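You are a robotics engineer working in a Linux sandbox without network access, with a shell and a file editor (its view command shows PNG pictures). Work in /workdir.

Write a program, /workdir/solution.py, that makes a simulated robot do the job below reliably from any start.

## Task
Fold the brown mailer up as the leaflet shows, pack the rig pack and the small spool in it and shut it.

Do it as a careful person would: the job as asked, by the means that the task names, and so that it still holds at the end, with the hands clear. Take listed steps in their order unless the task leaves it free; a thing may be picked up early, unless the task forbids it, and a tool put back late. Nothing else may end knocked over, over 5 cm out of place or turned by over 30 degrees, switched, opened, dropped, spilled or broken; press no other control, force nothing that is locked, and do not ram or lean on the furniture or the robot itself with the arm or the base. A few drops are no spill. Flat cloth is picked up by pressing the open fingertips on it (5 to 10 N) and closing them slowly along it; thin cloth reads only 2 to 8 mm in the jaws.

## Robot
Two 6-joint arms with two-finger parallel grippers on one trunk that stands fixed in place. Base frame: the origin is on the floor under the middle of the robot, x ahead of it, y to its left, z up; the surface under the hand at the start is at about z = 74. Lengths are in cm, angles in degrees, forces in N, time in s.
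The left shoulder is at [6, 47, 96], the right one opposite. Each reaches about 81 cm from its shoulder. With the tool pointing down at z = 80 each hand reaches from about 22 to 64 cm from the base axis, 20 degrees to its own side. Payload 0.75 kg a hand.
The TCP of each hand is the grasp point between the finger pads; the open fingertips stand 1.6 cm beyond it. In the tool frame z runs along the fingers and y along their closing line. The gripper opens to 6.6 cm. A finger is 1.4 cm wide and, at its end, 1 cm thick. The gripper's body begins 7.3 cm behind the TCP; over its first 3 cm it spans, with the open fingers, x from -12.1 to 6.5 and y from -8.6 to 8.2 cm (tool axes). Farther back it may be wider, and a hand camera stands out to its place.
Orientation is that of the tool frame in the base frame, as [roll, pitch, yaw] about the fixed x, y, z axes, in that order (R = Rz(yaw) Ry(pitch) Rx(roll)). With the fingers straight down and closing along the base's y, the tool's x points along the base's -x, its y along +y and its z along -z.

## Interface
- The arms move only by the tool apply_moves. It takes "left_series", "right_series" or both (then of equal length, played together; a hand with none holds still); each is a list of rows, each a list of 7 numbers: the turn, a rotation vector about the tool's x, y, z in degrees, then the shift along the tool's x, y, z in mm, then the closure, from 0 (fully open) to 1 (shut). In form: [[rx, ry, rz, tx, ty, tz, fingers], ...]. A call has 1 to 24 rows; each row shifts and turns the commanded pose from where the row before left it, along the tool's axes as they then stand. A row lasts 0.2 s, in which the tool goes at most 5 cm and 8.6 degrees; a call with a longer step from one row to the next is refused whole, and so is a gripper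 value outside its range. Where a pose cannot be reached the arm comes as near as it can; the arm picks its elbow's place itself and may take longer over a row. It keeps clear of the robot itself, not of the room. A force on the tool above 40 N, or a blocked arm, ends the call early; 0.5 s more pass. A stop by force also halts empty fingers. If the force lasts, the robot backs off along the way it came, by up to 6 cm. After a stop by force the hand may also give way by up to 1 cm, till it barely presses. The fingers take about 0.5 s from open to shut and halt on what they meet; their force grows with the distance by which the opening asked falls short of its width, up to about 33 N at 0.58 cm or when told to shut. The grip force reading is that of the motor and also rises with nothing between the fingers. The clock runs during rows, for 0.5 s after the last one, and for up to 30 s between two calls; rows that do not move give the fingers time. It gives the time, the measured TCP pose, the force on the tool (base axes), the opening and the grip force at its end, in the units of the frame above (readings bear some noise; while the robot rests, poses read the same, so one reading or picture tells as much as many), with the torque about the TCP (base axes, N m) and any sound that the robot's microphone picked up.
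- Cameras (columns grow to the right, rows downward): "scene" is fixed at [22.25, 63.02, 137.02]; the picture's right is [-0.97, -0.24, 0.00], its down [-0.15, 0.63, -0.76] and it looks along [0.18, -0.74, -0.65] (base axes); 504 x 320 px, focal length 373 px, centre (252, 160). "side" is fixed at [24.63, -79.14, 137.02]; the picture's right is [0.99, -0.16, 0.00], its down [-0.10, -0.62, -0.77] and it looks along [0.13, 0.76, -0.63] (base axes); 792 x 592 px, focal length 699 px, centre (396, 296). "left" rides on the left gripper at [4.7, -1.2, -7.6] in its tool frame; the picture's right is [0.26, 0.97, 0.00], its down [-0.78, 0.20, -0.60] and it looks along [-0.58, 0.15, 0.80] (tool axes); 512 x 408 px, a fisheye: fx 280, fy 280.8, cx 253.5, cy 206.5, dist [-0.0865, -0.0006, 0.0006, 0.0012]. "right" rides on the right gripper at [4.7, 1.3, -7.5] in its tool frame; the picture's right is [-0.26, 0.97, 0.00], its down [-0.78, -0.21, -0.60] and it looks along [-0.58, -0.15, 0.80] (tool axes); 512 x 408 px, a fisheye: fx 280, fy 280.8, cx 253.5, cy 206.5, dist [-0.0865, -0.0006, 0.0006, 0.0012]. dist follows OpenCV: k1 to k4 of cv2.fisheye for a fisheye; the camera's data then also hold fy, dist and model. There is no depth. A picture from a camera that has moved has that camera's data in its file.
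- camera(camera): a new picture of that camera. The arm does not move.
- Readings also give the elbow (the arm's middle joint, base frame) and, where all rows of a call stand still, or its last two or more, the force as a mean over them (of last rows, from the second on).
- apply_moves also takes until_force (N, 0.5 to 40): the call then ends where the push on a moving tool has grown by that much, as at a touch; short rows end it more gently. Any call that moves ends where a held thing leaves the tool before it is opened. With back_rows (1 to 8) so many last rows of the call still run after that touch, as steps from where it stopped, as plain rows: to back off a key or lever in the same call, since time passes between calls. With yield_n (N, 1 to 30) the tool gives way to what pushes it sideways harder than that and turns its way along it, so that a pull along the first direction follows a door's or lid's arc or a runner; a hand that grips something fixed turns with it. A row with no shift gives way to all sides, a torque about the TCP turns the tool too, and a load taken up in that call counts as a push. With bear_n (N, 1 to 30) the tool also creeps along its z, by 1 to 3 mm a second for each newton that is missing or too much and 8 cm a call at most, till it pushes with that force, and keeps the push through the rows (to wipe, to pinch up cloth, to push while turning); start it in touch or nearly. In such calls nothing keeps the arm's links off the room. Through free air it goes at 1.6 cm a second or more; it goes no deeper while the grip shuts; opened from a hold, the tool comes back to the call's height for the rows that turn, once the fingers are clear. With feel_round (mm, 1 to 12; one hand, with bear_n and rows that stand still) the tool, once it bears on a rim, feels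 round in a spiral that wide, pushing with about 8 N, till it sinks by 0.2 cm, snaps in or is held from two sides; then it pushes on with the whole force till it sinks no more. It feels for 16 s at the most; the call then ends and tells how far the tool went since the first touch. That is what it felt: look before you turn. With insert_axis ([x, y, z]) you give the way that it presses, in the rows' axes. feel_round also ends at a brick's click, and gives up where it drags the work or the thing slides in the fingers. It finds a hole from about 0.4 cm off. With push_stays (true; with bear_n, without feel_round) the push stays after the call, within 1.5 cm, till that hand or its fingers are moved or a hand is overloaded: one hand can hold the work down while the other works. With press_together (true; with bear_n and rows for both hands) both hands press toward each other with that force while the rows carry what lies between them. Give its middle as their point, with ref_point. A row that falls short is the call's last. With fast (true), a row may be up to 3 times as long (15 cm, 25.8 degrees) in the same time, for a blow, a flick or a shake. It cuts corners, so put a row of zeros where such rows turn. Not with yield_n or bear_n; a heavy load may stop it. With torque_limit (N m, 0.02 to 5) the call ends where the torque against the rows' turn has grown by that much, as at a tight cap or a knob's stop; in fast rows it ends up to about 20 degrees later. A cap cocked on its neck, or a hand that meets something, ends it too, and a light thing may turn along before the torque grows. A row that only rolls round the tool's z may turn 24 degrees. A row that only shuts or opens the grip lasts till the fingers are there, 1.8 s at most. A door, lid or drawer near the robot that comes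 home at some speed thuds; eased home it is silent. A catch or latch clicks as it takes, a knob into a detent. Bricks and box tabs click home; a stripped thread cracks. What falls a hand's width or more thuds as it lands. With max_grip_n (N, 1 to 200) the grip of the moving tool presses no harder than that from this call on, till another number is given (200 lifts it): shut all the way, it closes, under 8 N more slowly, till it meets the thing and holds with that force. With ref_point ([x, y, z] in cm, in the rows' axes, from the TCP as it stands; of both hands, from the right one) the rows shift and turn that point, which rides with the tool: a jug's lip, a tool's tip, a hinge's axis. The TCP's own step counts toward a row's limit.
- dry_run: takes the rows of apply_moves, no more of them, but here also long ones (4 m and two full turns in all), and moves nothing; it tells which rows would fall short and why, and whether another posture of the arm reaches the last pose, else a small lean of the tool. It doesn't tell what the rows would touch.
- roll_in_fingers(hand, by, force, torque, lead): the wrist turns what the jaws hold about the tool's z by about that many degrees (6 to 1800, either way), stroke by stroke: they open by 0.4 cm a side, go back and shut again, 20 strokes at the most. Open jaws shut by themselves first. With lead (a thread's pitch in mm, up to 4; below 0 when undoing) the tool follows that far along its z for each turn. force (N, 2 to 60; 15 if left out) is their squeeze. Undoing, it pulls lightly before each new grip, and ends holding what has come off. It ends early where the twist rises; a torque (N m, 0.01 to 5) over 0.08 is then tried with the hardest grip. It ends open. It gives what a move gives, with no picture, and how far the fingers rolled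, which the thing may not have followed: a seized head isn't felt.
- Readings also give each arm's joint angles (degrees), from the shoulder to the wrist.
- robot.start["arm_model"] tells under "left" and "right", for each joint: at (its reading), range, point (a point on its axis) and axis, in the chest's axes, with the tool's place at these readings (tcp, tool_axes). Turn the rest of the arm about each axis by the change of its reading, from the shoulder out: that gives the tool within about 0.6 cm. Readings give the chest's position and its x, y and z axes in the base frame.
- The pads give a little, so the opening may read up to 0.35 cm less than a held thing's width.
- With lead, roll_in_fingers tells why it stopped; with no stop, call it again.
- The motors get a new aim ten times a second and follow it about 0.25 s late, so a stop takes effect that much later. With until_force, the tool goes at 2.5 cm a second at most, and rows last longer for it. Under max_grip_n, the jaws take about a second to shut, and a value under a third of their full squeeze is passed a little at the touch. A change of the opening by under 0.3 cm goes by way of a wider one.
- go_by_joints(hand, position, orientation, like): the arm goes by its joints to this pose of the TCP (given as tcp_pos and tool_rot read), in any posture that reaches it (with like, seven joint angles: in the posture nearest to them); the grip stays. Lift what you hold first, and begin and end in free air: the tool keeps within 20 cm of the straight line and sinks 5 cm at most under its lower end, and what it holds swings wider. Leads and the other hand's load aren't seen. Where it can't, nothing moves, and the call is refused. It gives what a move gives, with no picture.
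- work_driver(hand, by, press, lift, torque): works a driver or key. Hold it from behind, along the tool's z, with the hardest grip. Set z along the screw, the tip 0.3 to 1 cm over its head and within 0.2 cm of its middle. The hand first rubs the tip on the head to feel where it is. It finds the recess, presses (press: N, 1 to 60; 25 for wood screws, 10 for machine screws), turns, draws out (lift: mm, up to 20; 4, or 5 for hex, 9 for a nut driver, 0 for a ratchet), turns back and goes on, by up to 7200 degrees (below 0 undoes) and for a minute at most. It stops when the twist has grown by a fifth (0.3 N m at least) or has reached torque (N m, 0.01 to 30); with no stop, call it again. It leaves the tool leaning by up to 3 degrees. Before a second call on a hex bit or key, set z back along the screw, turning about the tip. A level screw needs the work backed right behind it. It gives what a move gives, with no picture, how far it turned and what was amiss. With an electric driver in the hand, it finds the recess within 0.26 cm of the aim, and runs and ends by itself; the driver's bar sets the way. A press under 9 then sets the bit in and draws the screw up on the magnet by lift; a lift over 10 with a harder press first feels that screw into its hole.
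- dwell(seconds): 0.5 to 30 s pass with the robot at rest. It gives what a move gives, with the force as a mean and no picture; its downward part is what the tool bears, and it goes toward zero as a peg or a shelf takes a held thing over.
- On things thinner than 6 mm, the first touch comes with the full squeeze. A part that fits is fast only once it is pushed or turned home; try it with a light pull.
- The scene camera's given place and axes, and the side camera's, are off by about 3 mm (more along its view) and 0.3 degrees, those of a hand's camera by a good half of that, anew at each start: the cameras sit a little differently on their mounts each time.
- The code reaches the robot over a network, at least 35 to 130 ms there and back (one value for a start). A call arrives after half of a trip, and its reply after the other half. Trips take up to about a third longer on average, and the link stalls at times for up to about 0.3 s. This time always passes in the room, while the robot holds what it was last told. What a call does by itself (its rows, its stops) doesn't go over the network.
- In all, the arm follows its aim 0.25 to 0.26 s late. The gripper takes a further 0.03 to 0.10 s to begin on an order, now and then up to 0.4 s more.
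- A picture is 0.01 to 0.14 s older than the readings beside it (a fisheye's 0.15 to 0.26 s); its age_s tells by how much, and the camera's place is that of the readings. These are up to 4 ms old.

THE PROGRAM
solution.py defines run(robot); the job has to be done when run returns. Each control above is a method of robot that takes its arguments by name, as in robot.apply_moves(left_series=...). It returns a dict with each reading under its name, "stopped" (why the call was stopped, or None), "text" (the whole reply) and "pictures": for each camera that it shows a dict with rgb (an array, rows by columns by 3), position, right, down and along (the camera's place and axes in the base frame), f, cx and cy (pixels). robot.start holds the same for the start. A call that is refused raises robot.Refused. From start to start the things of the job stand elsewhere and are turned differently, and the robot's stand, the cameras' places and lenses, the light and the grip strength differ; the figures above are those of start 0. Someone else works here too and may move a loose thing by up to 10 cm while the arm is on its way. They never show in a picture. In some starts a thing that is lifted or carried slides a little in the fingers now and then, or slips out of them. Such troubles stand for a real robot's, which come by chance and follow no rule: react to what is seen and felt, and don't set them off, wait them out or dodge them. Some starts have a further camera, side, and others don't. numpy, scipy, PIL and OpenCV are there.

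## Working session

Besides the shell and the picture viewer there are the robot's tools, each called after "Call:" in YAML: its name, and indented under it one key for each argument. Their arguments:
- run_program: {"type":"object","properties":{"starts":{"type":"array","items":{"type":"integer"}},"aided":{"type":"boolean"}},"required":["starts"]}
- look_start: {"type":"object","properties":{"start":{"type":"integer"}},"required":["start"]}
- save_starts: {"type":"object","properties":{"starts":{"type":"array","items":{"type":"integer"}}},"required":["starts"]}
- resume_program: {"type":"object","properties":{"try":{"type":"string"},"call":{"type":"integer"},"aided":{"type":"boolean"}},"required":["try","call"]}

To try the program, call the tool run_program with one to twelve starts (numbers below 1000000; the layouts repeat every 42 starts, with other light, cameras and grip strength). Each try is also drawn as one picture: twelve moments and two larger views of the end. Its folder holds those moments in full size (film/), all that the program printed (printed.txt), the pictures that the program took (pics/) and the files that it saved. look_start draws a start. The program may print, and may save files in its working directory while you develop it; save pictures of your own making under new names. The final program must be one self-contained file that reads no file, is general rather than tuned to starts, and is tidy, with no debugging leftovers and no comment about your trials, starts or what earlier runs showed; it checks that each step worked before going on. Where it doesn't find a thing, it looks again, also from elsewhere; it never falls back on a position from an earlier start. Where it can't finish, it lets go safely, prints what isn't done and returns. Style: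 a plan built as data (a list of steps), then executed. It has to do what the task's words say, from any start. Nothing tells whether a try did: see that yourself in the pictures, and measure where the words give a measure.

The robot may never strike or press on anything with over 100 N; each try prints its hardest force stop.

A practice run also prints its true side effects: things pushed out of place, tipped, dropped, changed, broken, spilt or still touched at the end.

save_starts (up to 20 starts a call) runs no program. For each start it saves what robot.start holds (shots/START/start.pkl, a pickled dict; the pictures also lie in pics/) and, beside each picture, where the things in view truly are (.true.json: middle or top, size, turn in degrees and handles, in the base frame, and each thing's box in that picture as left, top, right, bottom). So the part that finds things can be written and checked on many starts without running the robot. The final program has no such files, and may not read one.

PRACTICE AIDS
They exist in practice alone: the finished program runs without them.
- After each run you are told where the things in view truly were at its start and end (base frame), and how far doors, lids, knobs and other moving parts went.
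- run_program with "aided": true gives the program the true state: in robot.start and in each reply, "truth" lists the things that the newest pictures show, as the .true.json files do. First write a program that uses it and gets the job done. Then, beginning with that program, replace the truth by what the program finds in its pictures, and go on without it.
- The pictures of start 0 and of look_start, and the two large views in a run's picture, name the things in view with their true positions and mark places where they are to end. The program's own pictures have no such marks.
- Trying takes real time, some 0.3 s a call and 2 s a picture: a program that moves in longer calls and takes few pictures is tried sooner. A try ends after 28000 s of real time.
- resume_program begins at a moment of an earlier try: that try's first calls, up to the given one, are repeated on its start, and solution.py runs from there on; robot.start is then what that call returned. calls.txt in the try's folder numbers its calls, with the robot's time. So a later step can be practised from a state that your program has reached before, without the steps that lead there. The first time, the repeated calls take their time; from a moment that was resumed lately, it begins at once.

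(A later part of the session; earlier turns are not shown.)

```bash
cd /workdir; cat parts/4_moves.py parts/7_plan.py
```

```text
# ---------------------------------------------------------------- getting there

def ranked(first, *others, cost=.2):
    """Keys, each with the room that it must gain to be taken: the later in the first list, the more."""
    return {(choice, *rest): cost * rank for rank, choice in enumerate(first) for rest in product(*others)}


@dataclass
class Grip:
    """A hold on the mailer, with the hand's pose for any state of it."""
    name: str
    pose: callable
    gap: float = 2.8
    back: float = 7
    after: dict = field(default_factory=dict)       # the angles that hinges spring to when the hold ends
    leave: callable = None                          # the ways by which it ends, where opening the hand won't do
    key: tuple = ()                                 # the variant of the move that made it


class Hands:
    """Keeps track of the mailer, picks the variant of a move that leaves most room, and gets there."""

    def __init__(self, robot):
        self.rig = Rig(robot)
        self.eyes = Eyes(self.rig)
        self.left, self.right = self.rig.arms['left'], self.rig.arms['right']
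        self.go, self.wait = self.rig.go, self.rig.wait
        self.box, self.others, self.table, self.grips = Box((38, 15, -90)), [], None, {}
        self.settled = {}       # the angles of hinges that are fast

    def hand(self, side):
        return self.left if side == 'L' else self.right

    def other(self, arm):
        return self.right if arm is self.left else self.left

    def obstacle(self, arm):
        return cKDTree(hand_points(*arm.pose(arm.want), arm.gap)[::2]), cKDTree(forearm_points(arm, arm.want))

    def room(self, arm, q, way, obstacle, but=()):
        """The least distance from the arm to anything, and to what. Card that cuts the hand counts as less than none."""
        (p, R), box, gap = arm.pose(q), way.box or self.box, way.gap
        hand, whole, forearm = hand_points(p, R, gap, way.touch), hand_points(p, R, gap), forearm_points(arm, q)
        as_read = hand_points(*arm.pose(q, np.zeros(12)), gap) if off_stand(whole) < 4 else whole
        card = min(box.distance(hand, but), box.distance(whole, set(PANELS) - set(way.shun)) if way.shun else 9)
        apart = min(tree.query(points, distance_upper_bound=14)[0].min() - 1.5 - 3.5 * (i + j)
                    for i, tree in enumerate(obstacle) for j, points in enumerate((hand[::2], forearm)))
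        return min((min(card, 3 * card - .8), 'the mailer'), (apart, 'the other arm'),
                   ((hand if way.touch > 2 else whole)[:, 2].min() - TABLE, 'the table'),
                   (min(off_stand(whole), off_stand(as_read)), 'the stand'),
                   (self.table.room(hand if 'boards' in but else whole) if self.table else 9, 'the things around'))

    @staticmethod
    def postures(arm, ways, flip):
        out = [None]
        for way in ways:
            q = arm.posture(way.p, way.R, out[-1])
            if q is None:
                return None
            out.append(flipped(q + arm.errors[:6]) - arm.errors[:6] if flip and len(out) == 1 else q)
        return np.array(out[1:])

    def choose(self, arm, plan, keys, but=(), enough=1.5):
        """The room that the best variant leaves, what limits it, its key, and its first way and posture."""
        obstacle, variants = self.obstacle(self.other(arm)), []
        for key, cost in keys.items() if isinstance(keys, dict) else product(keys, [0]):
            ways = list(arm.filled(sum(plan(*key), [])))
            for Q in (self.postures(arm, ways, flip) for flip in (False, True)):
                if Q is not None and leeway(Q) > 0:
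                    variants.append((min(leeway(Q) / 5, enough), cost + abs(Q[0] - arm.want)[3:].sum() / 2000, key, ways, Q))
        score, best = -99, (-99, 'the joints', None, None, None)
        for bound, cost, key, ways, Q in sorted(variants, key=lambda variant: variant[1] - variant[0]):
            least = bound, 'the joints'
            for way, q in zip(ways, Q):
                if least[0] - cost <= score:
                    break
                least = min(least, self.room(arm, q, way, obstacle, but))
            if least[0] - cost > score:
                score, best = least[0] - cost, (*least, key, ways[0], Q[0])
        return best

    def approach(self, arm, plan, keys, but=(), enough=1.5):
        room, limit, key, way, q = self.choose(arm, plan, keys, but, enough)
        if room < -.4:
            raise Stuck(f'the {arm.name} arm has no room for {limit}')
        self.travel(arm, q, way.gap)
        return key

    def begin(self, arm, plan, keys, but=(), enough=1.5):
        """Go to the start of a move and look again. Gives its key and its parts, planned from that look."""
        keys = keys if isinstance(keys, dict) else list(keys)
        self.let_go(arm)
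        for _ in range(3):
            before, key = self.box, self.approach(arm, plan, keys, but, enough)
            self.look()
            if self.box.apart(before) < 2:
                return key, plan(*key)
        raise Stuck('the mailer does not stay in its place')

    def travel(self, arm, q, gap=None):
        """Go to a posture, over the mailer as high as need be."""
        gap = arm.gap if gap is None else gap
        obstacle, routes = self.obstacle(self.other(arm)), []
        room = lambda posture, opening: self.room(arm, posture, Way(gap=opening, touch=-1), obstacle)[0]
        ends = (arm.want, room(arm.want, arm.gap)), (q, room(q, gap))
        flips = min(q[4] * np.sign(arm.want[4]), abs(arm.want[4])) < 15
        wanted = lambda posture: min(2 + 3 * flips, *(there - .3 + abs(posture - end).max() / 10 for end, there in ends))
        for rise in (0, 4, 9, 15, 22, 30):
            stops = [arm.want, arm.higher(arm.want, rise), arm.higher(q, rise), q]
            legs = [np.linspace(a, b, int(max(abs(b - a) * [2, 2, 2, 1, 1, 1]) / 7) + 2)[1:]
                    for a, b in zip(stops, stops[1:])]
            routes.append((min(room(posture, opening) - wanted(posture)
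                               for leg, opening in zip(legs, (arm.gap, max(gap, arm.gap), gap)) for posture in leg), legs))
            if routes[-1][0] >= 0:
                break
        slack, legs = max(routes, key=lambda route: route[0])
        if slack < -1.5 - 3 * flips:
            raise Stuck(f'the {arm.name} arm finds no free way')
        if (np.vstack(legs)[:, 4] * np.sign(arm.want[4])).min() < 15:
            for leg in legs:
                self.hop(arm, leg[-1])
            legs = [], [q], [q]
        rows = [(posture, opening, NOTHING) for leg, opening in zip(legs, (arm.gap, gap, gap)) for posture in leg]
        self.rig.play({arm: rows}, free=True)
        if arm.adrift:
            self.hop(arm, arm.higher(q, 1))
            self.rig.play({arm: rows[-1:] * 2})

    def hop(self, arm, q, splits=2):
        if abs(q - arm.want).max() < .1:
            return
        try:
            self.rig.jump(arm, q)
        except self.rig.robot.Refused:
            if not splits:
                raise Stuck(f'the {arm.name} arm cannot change its posture') from None
            self.hop(arm, (arm.want + q) / 2, splits - 1)
            self.hop(arm, q, splits - 1)

    def park(self, arm):
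        self.let_go(arm)
        q = arm.posture(np.array([41, -MIRROR[arm.name] * 40, 102.]), frame(-EZ, EY))
        if abs(q - arm.want).max() > 1:
            self.travel(arm, q)

    def holds(self, name):
        return any(grip.name == name and .05 < arm.width < 1.6 for arm, grip in self.grips.items())

    def lead(self, arm, *states, push=None, bearing=0):
        """Take the held mailer through these states, bearing down on the way and with a push at the end."""
        self.go(arm, *[Way(*self.grips[arm].pose(state), push=-bearing * EZ) for state in self.box.toward(*states)],
                *[Way(push=-push * EZ, rows=2)] if push else [])
        self.box = states[-1]

    def suited(self, arm, plan, keys, but, states):
        """The first of the states that the other hand can hold the mailer in and that leaves this one room for a move."""
        holder, best = self.other(arm), (-99, self.box)
        box, want = self.box, holder.want
        for state in states:
            q = holder.posture(*self.grips[holder].pose(state), want)
            room = -99 if q is None else min(leeway(q) / 5, self.table.room_to_lie(state.rim()) - .3)
            if room > best[0]:
                self.box, holder.want = state, q
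                best = max(best, (min(room, self.choose(arm, plan, keys, but, .8)[0]), state), key=lambda pair: pair[0])
                self.box, holder.want = box, want
            if best[0] > .6:
                break
        return best[1]

    def present(self, arm, *move):
        """The other hand brings the mailer to such a state."""
        box, state = self.box, self.suited(arm, *move)
        if box.apart(state) + abs(state['lift'] - box['lift']) > 1:
            self.park(arm)
            self.lead(self.other(arm), box.folded(lift=max(state['lift'], box['lift'])), state)

    def let_go(self, arm):
        """Set down and release what the hand holds, and draw it back."""
        if arm not in self.grips:
            return
        grip = self.grips[arm]
        if self.holds(grip.name) and abs(self.box['tip']) > 5:
            self.lead(arm, self.box.folded(**LEVEL))
        del self.grips[arm]
        self.others += [{name: self.box[name]} for name in grip.after] + [{'lid': 2}] * (grip.name == 'wing')
        self.box = self.box.folded(**LEVEL, **grip.after)
        p, R = arm.pose(arm.want)
        ways = grip.leave(self.box) if grip.leave else [Way(gap=grip.gap, rows=3), Way(p - grip.back * R[:, 2])]
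        self.go(arm, Way(push=NOTHING, rows=2), *ways, sliding=True)

    def back_off(self, arm):
        """After a move that failed: ease the hand off, open it a little and draw it back."""
        if arm in self.grips:
            return self.let_go(arm)
        p, R = arm.pose(arm.want)
        if self.box.distance(hand_points(p, R, arm.width)) < (9 if arm.adrift else 2) or p[2] < TABLE + 4:
            gap = min(arm.width + 1.2, OPEN) if arm.width > .15 else 0
            self.go(arm, Way(p + .6 * EZ, push=NOTHING, rows=2), Way(gap=gap, rows=3), sliding=True)
            self.go(arm, Way(p + 7 * unit(EZ - R[:, 2])), sliding=True)

    def cameras_near(self):
        arms = [arm for arm in (self.left, self.right) if length(arm.pose(arm.q)[0] - self.box.at(0, 4, 4)) < 36]
        return self.eyes.fixed + [arm.name for arm in arms]

    def maybe(self, *others, **ranges):
        """Tell the next look what else a move may come to: other sets of angles, or a hinge anywhere in a range."""
        self.others = [*others] + [{name: angle} for name, (low, high) in ranges.items()
                                   for angle in np.arange(low, high + 1, 14)]

    def look(self, odds=3):
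        """Fit the mailer to new pictures."""
        box = self.box.folded(**self.settled)
        others = [box.folded(**angles) for angles in self.others if max(abs(box[name] - angles[name]) for name in angles) > 7]
        doubt = {'x': 1, 'y': 1, 'yaw': 3, **{name: 3 for name in HINGES if box[name]},
                 **{name: 8 for angles in self.others for name in angles},
                 **({'tip': 2, 'rock': 3} if self.holds('wing') else {})}
        self.box, self.others = self.observe([box] + others, doubt, odds), []

    def observe(self, states, doubt, odds):
        views = [self.eyes.view(name) for name in self.cameras_near()]
        found = self.eyes.track(states, views, doubt, [name for name in HINGES if name not in self.settled], odds)
        if not found.likely:
            raise Stuck('the mailer is not where it should be')
        return found.box

    def station(self, ideal, state, hand=np.array([[0, 0, 99]])):
        """The pose nearest to the ideal one at which the mailer, in this state, is clear of everything,
        and the points of a hand that works on it are clear of the stand."""
        rim = state.moved(NOTHING).rim()
        shifts = np.array(list(product(np.arange(-8, 8.1), np.arange(-8, 12.1), np.arange(-20, 21, 4))))
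        costs, best = length(shifts * [1, .8, .2]), (np.inf, None)
        for cost, pose in sorted(zip(costs, shifts + ideal), key=lambda pair: pair[0]):
            if cost > best[0]:
                break
            placed = lambda points: points @ turn(EZ * pose[2]).T + [*pose[:2], 0]
            room = min(self.table.room_to_lie(placed(rim)), off_stand(placed(hand)) + .8)
            best = min(best, (cost + 6 * max(1.5 - room, 0), pose), key=lambda pair: pair[0])
        return best[1]

# ---------------------------------------------------------------- the plan

@dataclass
class Step:
    """What to do, how to tell that it is done, and how often to try."""
    act: callable
    done: callable
    args: tuple = ()
    tries: int = 2
    needed: bool = True


@dataclass
class Stage:
    """Steps that are begun again from the first when one of them fails. The last one is the stage's aim."""
    name: str
    steps: list
    rounds: int = 3


def past(name, angle):
    return lambda job: (job.box[name] - angle) * np.sign(angle) >= 0


def either(*tests):
    return lambda job: any(test(job) for test in tests)


def holding(*names):
    return lambda job: any(map(job.holds, names))


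def touching_at(*names):
    return lambda job: any(grip.name in names for grip in job.grips.values())


def near(station, within):
    return lambda job: job.box.apart(job.box.moved(station(job))) < within


def folded_in(ear):
    """The ear stands well in, a little less so after some tries, or the side flap already lies over it."""
    return Step(Job.fold_ear, either(lambda job: job.box[ear] > 84 - 5 * max(job.attempt, 1), past('outer' + ear[-1], 30)),
                (ear,), 3)


def front_is_up(job):
    """High enough to be pushed over. Each stroke slides the blank away, which leaves the hand room to get in lower."""
    return job.box['front'] > (21 if not near(Job.folding, 4)(job) else 32 if job.round else 27)


def has_corner(job):
    return touching_at('corner')(job) and job.box['tuck'] > 72


def made_fast(side):
    return [Step(Job.latch_again, lambda job: side in job.latched, (side,), 1, False),
            Step(Job.seat, lambda job: side in job.seated, (side,))]


TUCKED = past('lid', 62)
PLAN = [
    Stage('finding the blank', [Step(Job.survey, lambda job: job.table is not None, tries=4)], 1),
    Stage('raising an ear as a handle', [
        Step(Job.drag, near(Job.folding, 6), tries=4, needed=False),
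        Step(Job.ratchet, past('back_earL', 36), ('back_earL', 7.6), 6)]),
    Stage('folding the front wall up', [
        Step(Job.carry, near(Job.folding, 3)),
        Step(Job.ratchet, past('front', 11), ('front', 3), 4),
        Step(Job.ratchet, front_is_up, ('front', 3), 3, False),
        Step(Job.crease_front, past('front', 78), tries=1)], 6),
    Stage('folding the back wall up', [
        Step(Job.carry, near(Job.folding, 3)),
        Step(Job.raise_back, past('back', 55))]),
    Stage('closing the left side', [
        Step(Job.raise_back, either(near(Job.boxing, 6), past('back_earL', 30)), tries=1, needed=False),
        Step(Job.hold_back, holding('back')),
        Step(Job.recline, past('lid', -38)),
        *map(folded_in, ('back_earL', 'front_earL', 'back_earL')),
        Step(Job.right_front, past('front', 84)),
        Step(Job.close_left, past('outerL', 82), tries=1),
        *made_fast('L')]),
    Stage('closing the right side', [
        Step(Job.tip_up, either(holding('wall'), past('outerR', 82))),
        *map(folded_in, ('back_earR', 'front_earR', 'back_earR')),
        Step(Job.close_right, past('outerR', 82), tries=1),
        *made_fast('R')]),
    *[Stage('packing the ' + item.name, [Step(Job.pack, lambda job, name=item.name: name in job.packed, (item,))], 4)
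      for item in (PACK, SPOOL)],
    Stage('folding the wings and the tuck flap in and shutting the lid', [
        Step(Job.hold_lid, either(past('wingL', 40), holding('lid', 'wing'))),
        Step(Job.hold_down, either(touching_at('lid', 'strip', 'wing'), TUCKED)),
        Step(Job.clasp_lid, either(holding('wing'), TUCKED), tries=1),
        Step(Job.fold_wing, either(past('wingL', 84), TUCKED), tries=3),
        Step(Job.curl_tuck, either(has_corner, TUCKED), tries=1),
        Step(Job.prop, either(touching_at('prop'), TUCKED), tries=1, needed=False),
        Step(Job.tuck_in, TUCKED, tries=1),
        Step(Job.press_lid, lambda job: job.presses and job.box['lid'] > max(90 - 5 * job.presses, 78))], 5),
]


def recover(job, why):
    print(f'Trying again: {why}.')
    for arm in sorted((job.left, job.right), key=lambda arm: arm in job.grips):
        try:
            job.back_off(arm)
        except (Stuck, job.rig.robot.Refused):
            job.grips.pop(arm, None)
    try:
        job.find_again()
    except (Stuck, job.rig.robot.Refused) as why:
        print(f'Still {why}.')


def take(job, step):
    """Try a step till it is done."""
    for job.attempt in range(step.tries):
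        if step.done(job):
            break
        held = bool(job.grips)
        try:
            step.act(job, *step.args)
        except (Stuck, job.rig.robot.Refused) as why:
            recover(job, why)
            if held:
                return False
    return step.done(job) or not step.needed


def complete(job, stage):
    for job.round in range(stage.rounds):
        if stage.steps[-1].done(job) or all(take(job, step) for step in stage.steps):
            return True
    return False


def run(robot):
    job = Job(robot)
    for index, stage in enumerate(PLAN):
        if not complete(job, stage):
            print('Not done: ' + ', '.join(later.name for later in PLAN[index:]) + '.')
            break
    for arm in sorted((job.left, job.right), key=lambda arm: arm in job.grips):
        for _ in range(2):
            try:
                job.park(arm)
            except (Stuck, robot.Refused) as why:
                recover(job, why)
```

```bash
cd /workdir; cat parts/1_base.py
```

```text
"""Folds the brown mailer, packs the rig pack and the small spool in it and shuts it.

The job is the list PLAN at the end of this file. Lengths are in cm, angles in degrees,
forces in N. The mailer's own frame has X along its long side, Y toward the lid and Z up,
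with the origin on the table under the middle of its base.
"""
import math
import re
from dataclasses import dataclass, field, replace
from functools import cached_property, partial
from itertools import product
from operator import attrgetter

import cv2
import numpy as np
from scipy import ndimage
from scipy.optimize import least_squares
from scipy.spatial import cKDTree
from scipy.spatial.transform import Rotation

EX, EY, EZ = np.eye(3)
NOTHING = np.zeros(3)
TABLE = 74.0
ROWS = 24       # in one call


class Stuck(Exception):
    """A move could not be made, or did not do what it should."""


# ---------------------------------------------------------------- geometry

def sind(angle):
    return math.sin(math.radians(angle))


def cosd(angle):
    return math.cos(math.radians(angle))


def wrap(angle):
    return (angle + 180) % 360 - 180


def length(v):
    return np.sqrt(np.square(v).sum(-1))


def unit(v):
    return v / (length(v)[..., None] + 1e-12)


def heading(azimuth):
    return np.array([cosd(azimuth), sind(azimuth), 0])


def turn(vector):
    """The rotation matrix of a rotation vector."""
    angle = math.hypot(*vector) + 1e-12
    x, y, z = (float(part) / angle for part in vector)
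    s, c = sind(angle), cosd(angle)
    k = 1 - c
    return np.array([[c + k * x * x, k * x * y - s * z, k * x * z + s * y],
                     [k * x * y + s * z, c + k * y * y, k * y * z - s * x],
                     [k * x * z - s * y, k * y * z + s * x, c + k * z * z]])


def turn_of(R):
    return Rotation.from_matrix(R).as_rotvec(degrees=True)


def cross(a, b):
    return np.array([a[1] * b[2] - a[2] * b[1], a[2] * b[0] - a[0] * b[2], a[0] * b[1] - a[1] * b[0]])


def frame(z, y):
    return np.array([cross(y, z), y, z]).T


def hand_axes(azimuth, tilt, spin, lean=0):
    """Fingers down and closing along spin, then tilted so that the wrist moves toward
    azimuth; lean turns the hand about its closing line and raises its wide side."""
    return turn(heading(azimuth + 90) * tilt) @ frame(-EZ, heading(spin)) @ turn(-EY * lean)


# ---------------------------------------------------------------- the arms

SHOULDER = {'left': np.array([6., 47, 96]), 'right': np.array([6., -47, 96])}
MIRROR = {'left': -1, 'right': 1}
UPPER_ARM, FOREARM, HAND, TIP, OPEN = np.array([5.955, 0, 30]), 30., 19.97, 1.6, 6.6
TOOL = np.array([[0, 0, 1.], [0, 1, 0], [-1, 0, 0]])
LOWEST = np.array([-175, -104, 2, -175, -105, -175.])
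HIGHEST = np.array([175, 70, 178, 175, 126, 175.])
STIFFNESS = np.array([2.6, 4.4, 5.5, .9, 1.7, .5])


def chain(hand, q):
    """The axis of each joint, a point on each axis, and the tool's axes."""
    s = MIRROR[hand]
    waist = turn(EZ * s * q[0])
    fore = waist @ turn(EY * (q[1] + q[2] - 90))
    rolled = fore @ turn(EX * s * q[3])
    R = rolled @ turn(EY * q[4]) @ turn(EX * s * q[5]) @ TOOL
    shoulder = SHOULDER[hand]
    elbow = shoulder + waist @ turn(EY * q[1]) @ UPPER_ARM
    wrist = elbow + FOREARM * fore[:, 0]
    axes = [s * EZ, waist[:, 1], waist[:, 1], s * fore[:, 0], rolled[:, 1], s * R[:, 2]]
    return np.array(axes), np.array([shoulder, shoulder, elbow, wrist, wrist, wrist]), R


def tool_pose(hand, q):
    _, points, R = chain(hand, q)
    return points[3] + HAND * R[:, 2], R


def flipped(q):
    """The other wrist posture for the same tool pose."""
    return np.array([q[0], q[1], q[2], wrap(q[3] + 180), -q[4], wrap(q[5] + 180)])


def joints_for(hand, p, R, near=None):
    s, upper, crank = MIRROR[hand], math.hypot(*UPPER_ARM), math.atan2(UPPER_ARM[0], UPPER_ARM[2])
    x, y, z = (p - HAND * R[:, 2] - SHOULDER[hand]).tolist()
    far = math.hypot(x, y, z)
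    if not 5 < far < upper + FOREARM - .04:
        return None
    waist = math.degrees(math.atan2(y, x))
    rise = math.asin(z / far) + math.acos((upper**2 + far**2 - FOREARM**2) / (2 * upper * far))
    shoulder = 90 - math.degrees(crank + rise)
    elbow = 180 + math.degrees(crank - math.acos((upper**2 + FOREARM**2 - far**2) / (2 * upper * FOREARM)))
    M = (turn((0, 0, waist)) @ turn((0, shoulder + elbow - 90, 0))).T @ R @ TOOL.T
    wrist = s * math.atan2(M[1, 0], -M[2, 0]), math.acos(min(1, max(-1, M[0, 0]))), s * math.atan2(M[0, 1], M[0, 2])
    q = np.array([s * waist, shoulder, elbow, *map(math.degrees, wrist)])
    if near is None:
        return q
    return near + min(wrap(q - near), wrap(flipped(q) - near), key=lambda d: abs(d).sum())


def leeway(postures):
    """Degrees left to a joint's limit, a stretched elbow or a straight wrist."""
    Q = np.atleast_2d(postures)
    return min((Q - LOWEST).min(), (HIGHEST - Q).min(), Q[:, 2].min() - 18, abs(Q[:, 4]).min() - 10) - 2


@dataclass
class Way:
    """A pose of the fingertips to go through. What is left out stays as it was."""
    p: np.ndarray = None
    R: np.ndarray = None
    gap: float = None
    push: np.ndarray = None
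    rows: int = 1
    step: float = 3.
    box: 'Box' = None       # the mailer as it will be by then
    touch: float = 6.5      # so much of the fingers may touch it
    shun: tuple = ()        # but not these panels


class Arm:
    """One arm: what it reads, what it was told, and how it strays from both."""
    DOUBT = np.array([2, 1, 1, 4, 4, 4, .7, .7, .7, .18, .18, .18])

    def __init__(self, name, reply):
        self.name = name
        self.errors = np.zeros(12)          # of the joints, the shoulder's place and the camera's
        self.read(reply)
        self.aim, self.want = self.read_pose, self.q
        self.gap, self.push, self.squeeze = OPEN, NOTHING, 200
        self.adrift = False                 # after a stop the commanded pose is only roughly known
        self.last_way = np.zeros(6)         # the direction in which each joint last moved
        self.extra_lag, self.samples = np.zeros((2, 6)), np.ones((2, 6))

    def read(self, reply):
        angles = Rotation.from_euler('xyz', reply[self.name + '_tool_rot'], degrees=True)
        self.read_pose = np.array(reply[self.name + '_tcp_pos']), angles.as_matrix()
        self.width = reply[self.name + '_grip_width']
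        self.force = np.array(reply[self.name + '_ft_force'])
        self.q = np.delete(reply[self.name + '_joint angles'], 2)
        finer = joints_for(self.name, *self.read_pose, self.q)
        if finer is not None and abs(finer - self.q).max() < .3:
            self.q = finer

    def pose(self, q, errors=None):
        """The true fingertip place and tool axes at the read joint angles q."""
        errors = self.errors if errors is None else errors
        p, R = tool_pose(self.name, q + errors[:6])
        return p + errors[6:9] + TIP * R[:, 2], R

    def posture(self, p, R, near=None):
        near = None if near is None else near + self.errors[:6]
        q = joints_for(self.name, p - self.errors[6:9] - TIP * R[:, 2], R, near)
        return None if q is None else q - self.errors[:6]

    def higher(self, q, rise):
        """The same wrist angles with the wrist higher, drawn in where the arm would be stretched."""
        _, points, R = chain(self.name, q)
        wrist = points[3] - points[0]
        if rise == 0 or wrist[2] > 34:
            return q
        wrist[2] = min(wrist[2] + rise, 34)
        wrist[:2] *= min(1, np.sqrt(57**2 - wrist[2]**2) / length(wrist[:2]))
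        return np.r_[joints_for(self.name, wrist + points[0] + HAND * R[:, 2], R)[:3], q[3:]]

    def filled(self, ways):
        last = Way(*self.pose(self.want), self.gap, self.push)
        for way in ways:
            kept = {key: getattr(last, key) for key in ('p', 'R', 'gap', 'push') if getattr(way, key) is None}
            last = replace(way, **kept)
            yield last

    def path(self, ways, swing=6.):
        """Rows of (joint angles, opening, push) along straight lines through the ways."""
        (p, R), q, push, rows = self.pose(self.want), self.want, self.push, []
        for way in self.filled(ways):
            vector = turn_of(R.T @ way.R)
            n = int(np.ceil(max(way.rows, length(way.p - p) / way.step, length(vector) / swing) - 1e-6))
            for part in np.arange(1, n + 1) / n:
                q = self.posture(p + (way.p - p) * part, R @ turn(vector * part), q)
                if q is None or (q < LOWEST + 1).any() or (q > HIGHEST - 1).any():
                    raise Stuck(f'the {self.name} arm does not reach')
                rows.append((q, way.gap, push + (way.push - push) * part))
            p, R, push = way.p, way.R, way.push
        return rows

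    def commands(self, path):
        """Joint commands that make up for the soft joints' sag and friction and give the push."""
        at, way, out = self.q, self.last_way, []
        for q, _, push in path:
            moves = abs(q - at) > .08
            way, at = np.where(moves, np.sign(q - at), way), np.where(moves, q, at)
            axes, points, R = chain(self.name, q)
            torque = lambda place, force: (axes * np.cross(place - points, force)).sum(1) / 100
            masses = [(1, .79, points[1] + .69 * (points[2] - points[1])),
                      (2, .74, points[2] + .62 * (points[3] - points[2])), (5, .75, points[3] + R @ [-.5, 0, 8.5])]
            weight = sum(torque(place, -9.81 * kg * EZ) * (np.arange(6) <= link) for link, kg, place in masses)
            sag = np.array([0, .15, .35, 0, 0, 0]) + weight * [0, .17, 0, .7, .5, 0]
            friction = np.array([.17, .55 + .08 * abs(weight[1]), .45, .22, .22, .22])
            lead = way * max(0, 1 - length(push) / 8)
            lag = sag - lead * friction + self.extra_lag[0] * (1 + lead) / 2 + self.extra_lag[1] * (1 - lead) / 2
            out.append((q - lag + torque(points[3] + HAND * R[:, 2], push) / STIFFNESS, way))
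        return out

    def learn(self, before):
        """After a move through free air: note how far each joint stayed behind."""
        miss = self.q - self.want
        for j in np.flatnonzero(((self.want - before) * self.last_way > .4) & (abs(miss) < 2)):
            side = int(self.last_way[j] < 0)
            self.samples[side, j] += 1
            self.extra_lag[side, j] += miss[j] * max(.25, 1 / self.samples[side, j])


class Rig:
    """Turns paths into calls of the robot."""

    def __init__(self, robot):
        self.robot = robot
        self.arms = {name: Arm(name, robot.start) for name in SHOULDER}
        self.clicks = 0

    def listen(self, reply):
        self.clicks += len(re.findall('heard.*click', reply['text']))
        return reply

    def take(self, reply):
        for arm in self.arms.values():
            arm.read(reply)
        return self.listen(reply)

    def picture(self, camera):
        return self.listen(self.robot.camera(camera=camera))['pictures'][camera]

    def wait(self, seconds):
        self.take(self.robot.dwell(seconds=seconds))

    def jump(self, arm, q):
        """Go by the joints; this also makes the commanded pose known again after a stop."""
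        p, R = tool_pose(arm.name, q)
        angles = Rotation.from_matrix(R).as_euler('xyz', degrees=True)
        reply = self.take(self.robot.go_by_joints(hand=arm.name, position=p.tolist(), orientation=angles.tolist(),
                                                  like=np.insert(q, 2, 0).tolist()))
        arm.aim, arm.want, arm.last_way, arm.push, arm.adrift = (p, R), q, np.zeros(6), NOTHING, False
        if reply['stopped'] or abs(arm.q - q).max() > 12:
            self.give_up(reply['stopped'] or 'the arm took another posture')

    def give_up(self, why):
        for arm in self.arms.values():
            arm.aim, arm.want, arm.push, arm.adrift = arm.read_pose, arm.q, NOTHING, True
        raise Stuck(why)

    def play(self, paths, squeeze=200, free=False, sliding=False):
        """Play the arms' paths together. With sliding, card may slip from between the fingers."""
        count = max(map(len, paths.values()))
        paths = {arm: path + path[-1:] * (count - len(path)) for arm, path in paths.items()}
        commands = {arm: arm.commands(path) for arm, path in paths.items()}
        rows, marks = self.rows(paths, commands)
        for first in range(0, len(marks), ROWS):
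            series = {arm.name + '_series': rows[arm][first:first + ROWS] for arm in paths}
            limit = {'max_grip_n': squeeze} if any(arm.squeeze != squeeze for arm in paths) else {}
            reply = self.take(self.robot.apply_moves(**series, **limit))
            stopped = reply['stopped'] or ('out of reach' in reply['text'] and 'a row fell short')
            row = re.search(r'row (\d+)', reply['text']) if stopped else None
            i, aims = marks[min(first + (int(row[1]) if row else ROWS), len(marks)) - 1]
            slid = stopped and sliding and 'left the tool' in stopped
            for arm, path in paths.items():
                arm.squeeze = squeeze
                if slid:
                    self.jump(arm, commands[arm][i][0])
                else:
                    arm.aim = aims[arm]
                (arm.want, arm.gap, arm.push), arm.last_way = path[i], commands[arm][i][1]
            if slid:
                eased = {arm: [(arm.want, arm.gap + .3, arm.push)] + path[i + 1:] for arm, path in paths.items()}
                return self.play(eased, squeeze, free, sliding)
            if stopped:
                self.give_up(stopped)
        for arm, path in paths.items() if free else ():
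            arm.adrift |= length(arm.pose(arm.q)[0] - arm.pose(arm.want)[0]) > 1.3
            if count > 4 and not arm.adrift:
                arm.learn(path[-4][0])

    @staticmethod
    def rows(paths, commands):
        """The robot's rows, and for each the index in the paths and the commanded poses after it."""
        rows, marks, aims = {arm: [] for arm in paths}, [], {arm: arm.aim for arm in paths}
        for i in range(len(next(iter(paths.values())))):
            goals = {arm: tool_pose(arm.name, commands[arm][i][0]) for arm in paths}
            size = max(max(length(p - aims[arm][0]) / 4.9, length(turn_of(aims[arm][1].T @ R)) / 8.5)
                       for arm, (p, R) in goals.items())
            for left in range(int(size) + 1, 0, -1):
                for arm, (p, R) in list(aims.items()):
                    vector, shift = turn_of(R.T @ goals[arm][1]) / left, (goals[arm][0] - p) / left
                    closure = np.clip(1 - paths[arm][i][1] / OPEN, 0, 1)
                    rows[arm].append(np.r_[vector, R.T @ shift * 10, closure].tolist())
                    aims[arm] = p + shift, R @ turn(vector)
                marks.append((i, dict(aims)))
        return rows, marks

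    def go(self, arm, *ways, **how):
        self.play({arm: arm.path(ways)}, **how)

    def bear(self, arm, force):
        """Add what the joints' friction took from a downward push. Gives the push that is now asked."""
        missing = min(force - arm.force[2], 11)
        if missing > 1:
            self.go(arm, Way(push=arm.push - missing * EZ, rows=2))
        return -arm.push[2]
```

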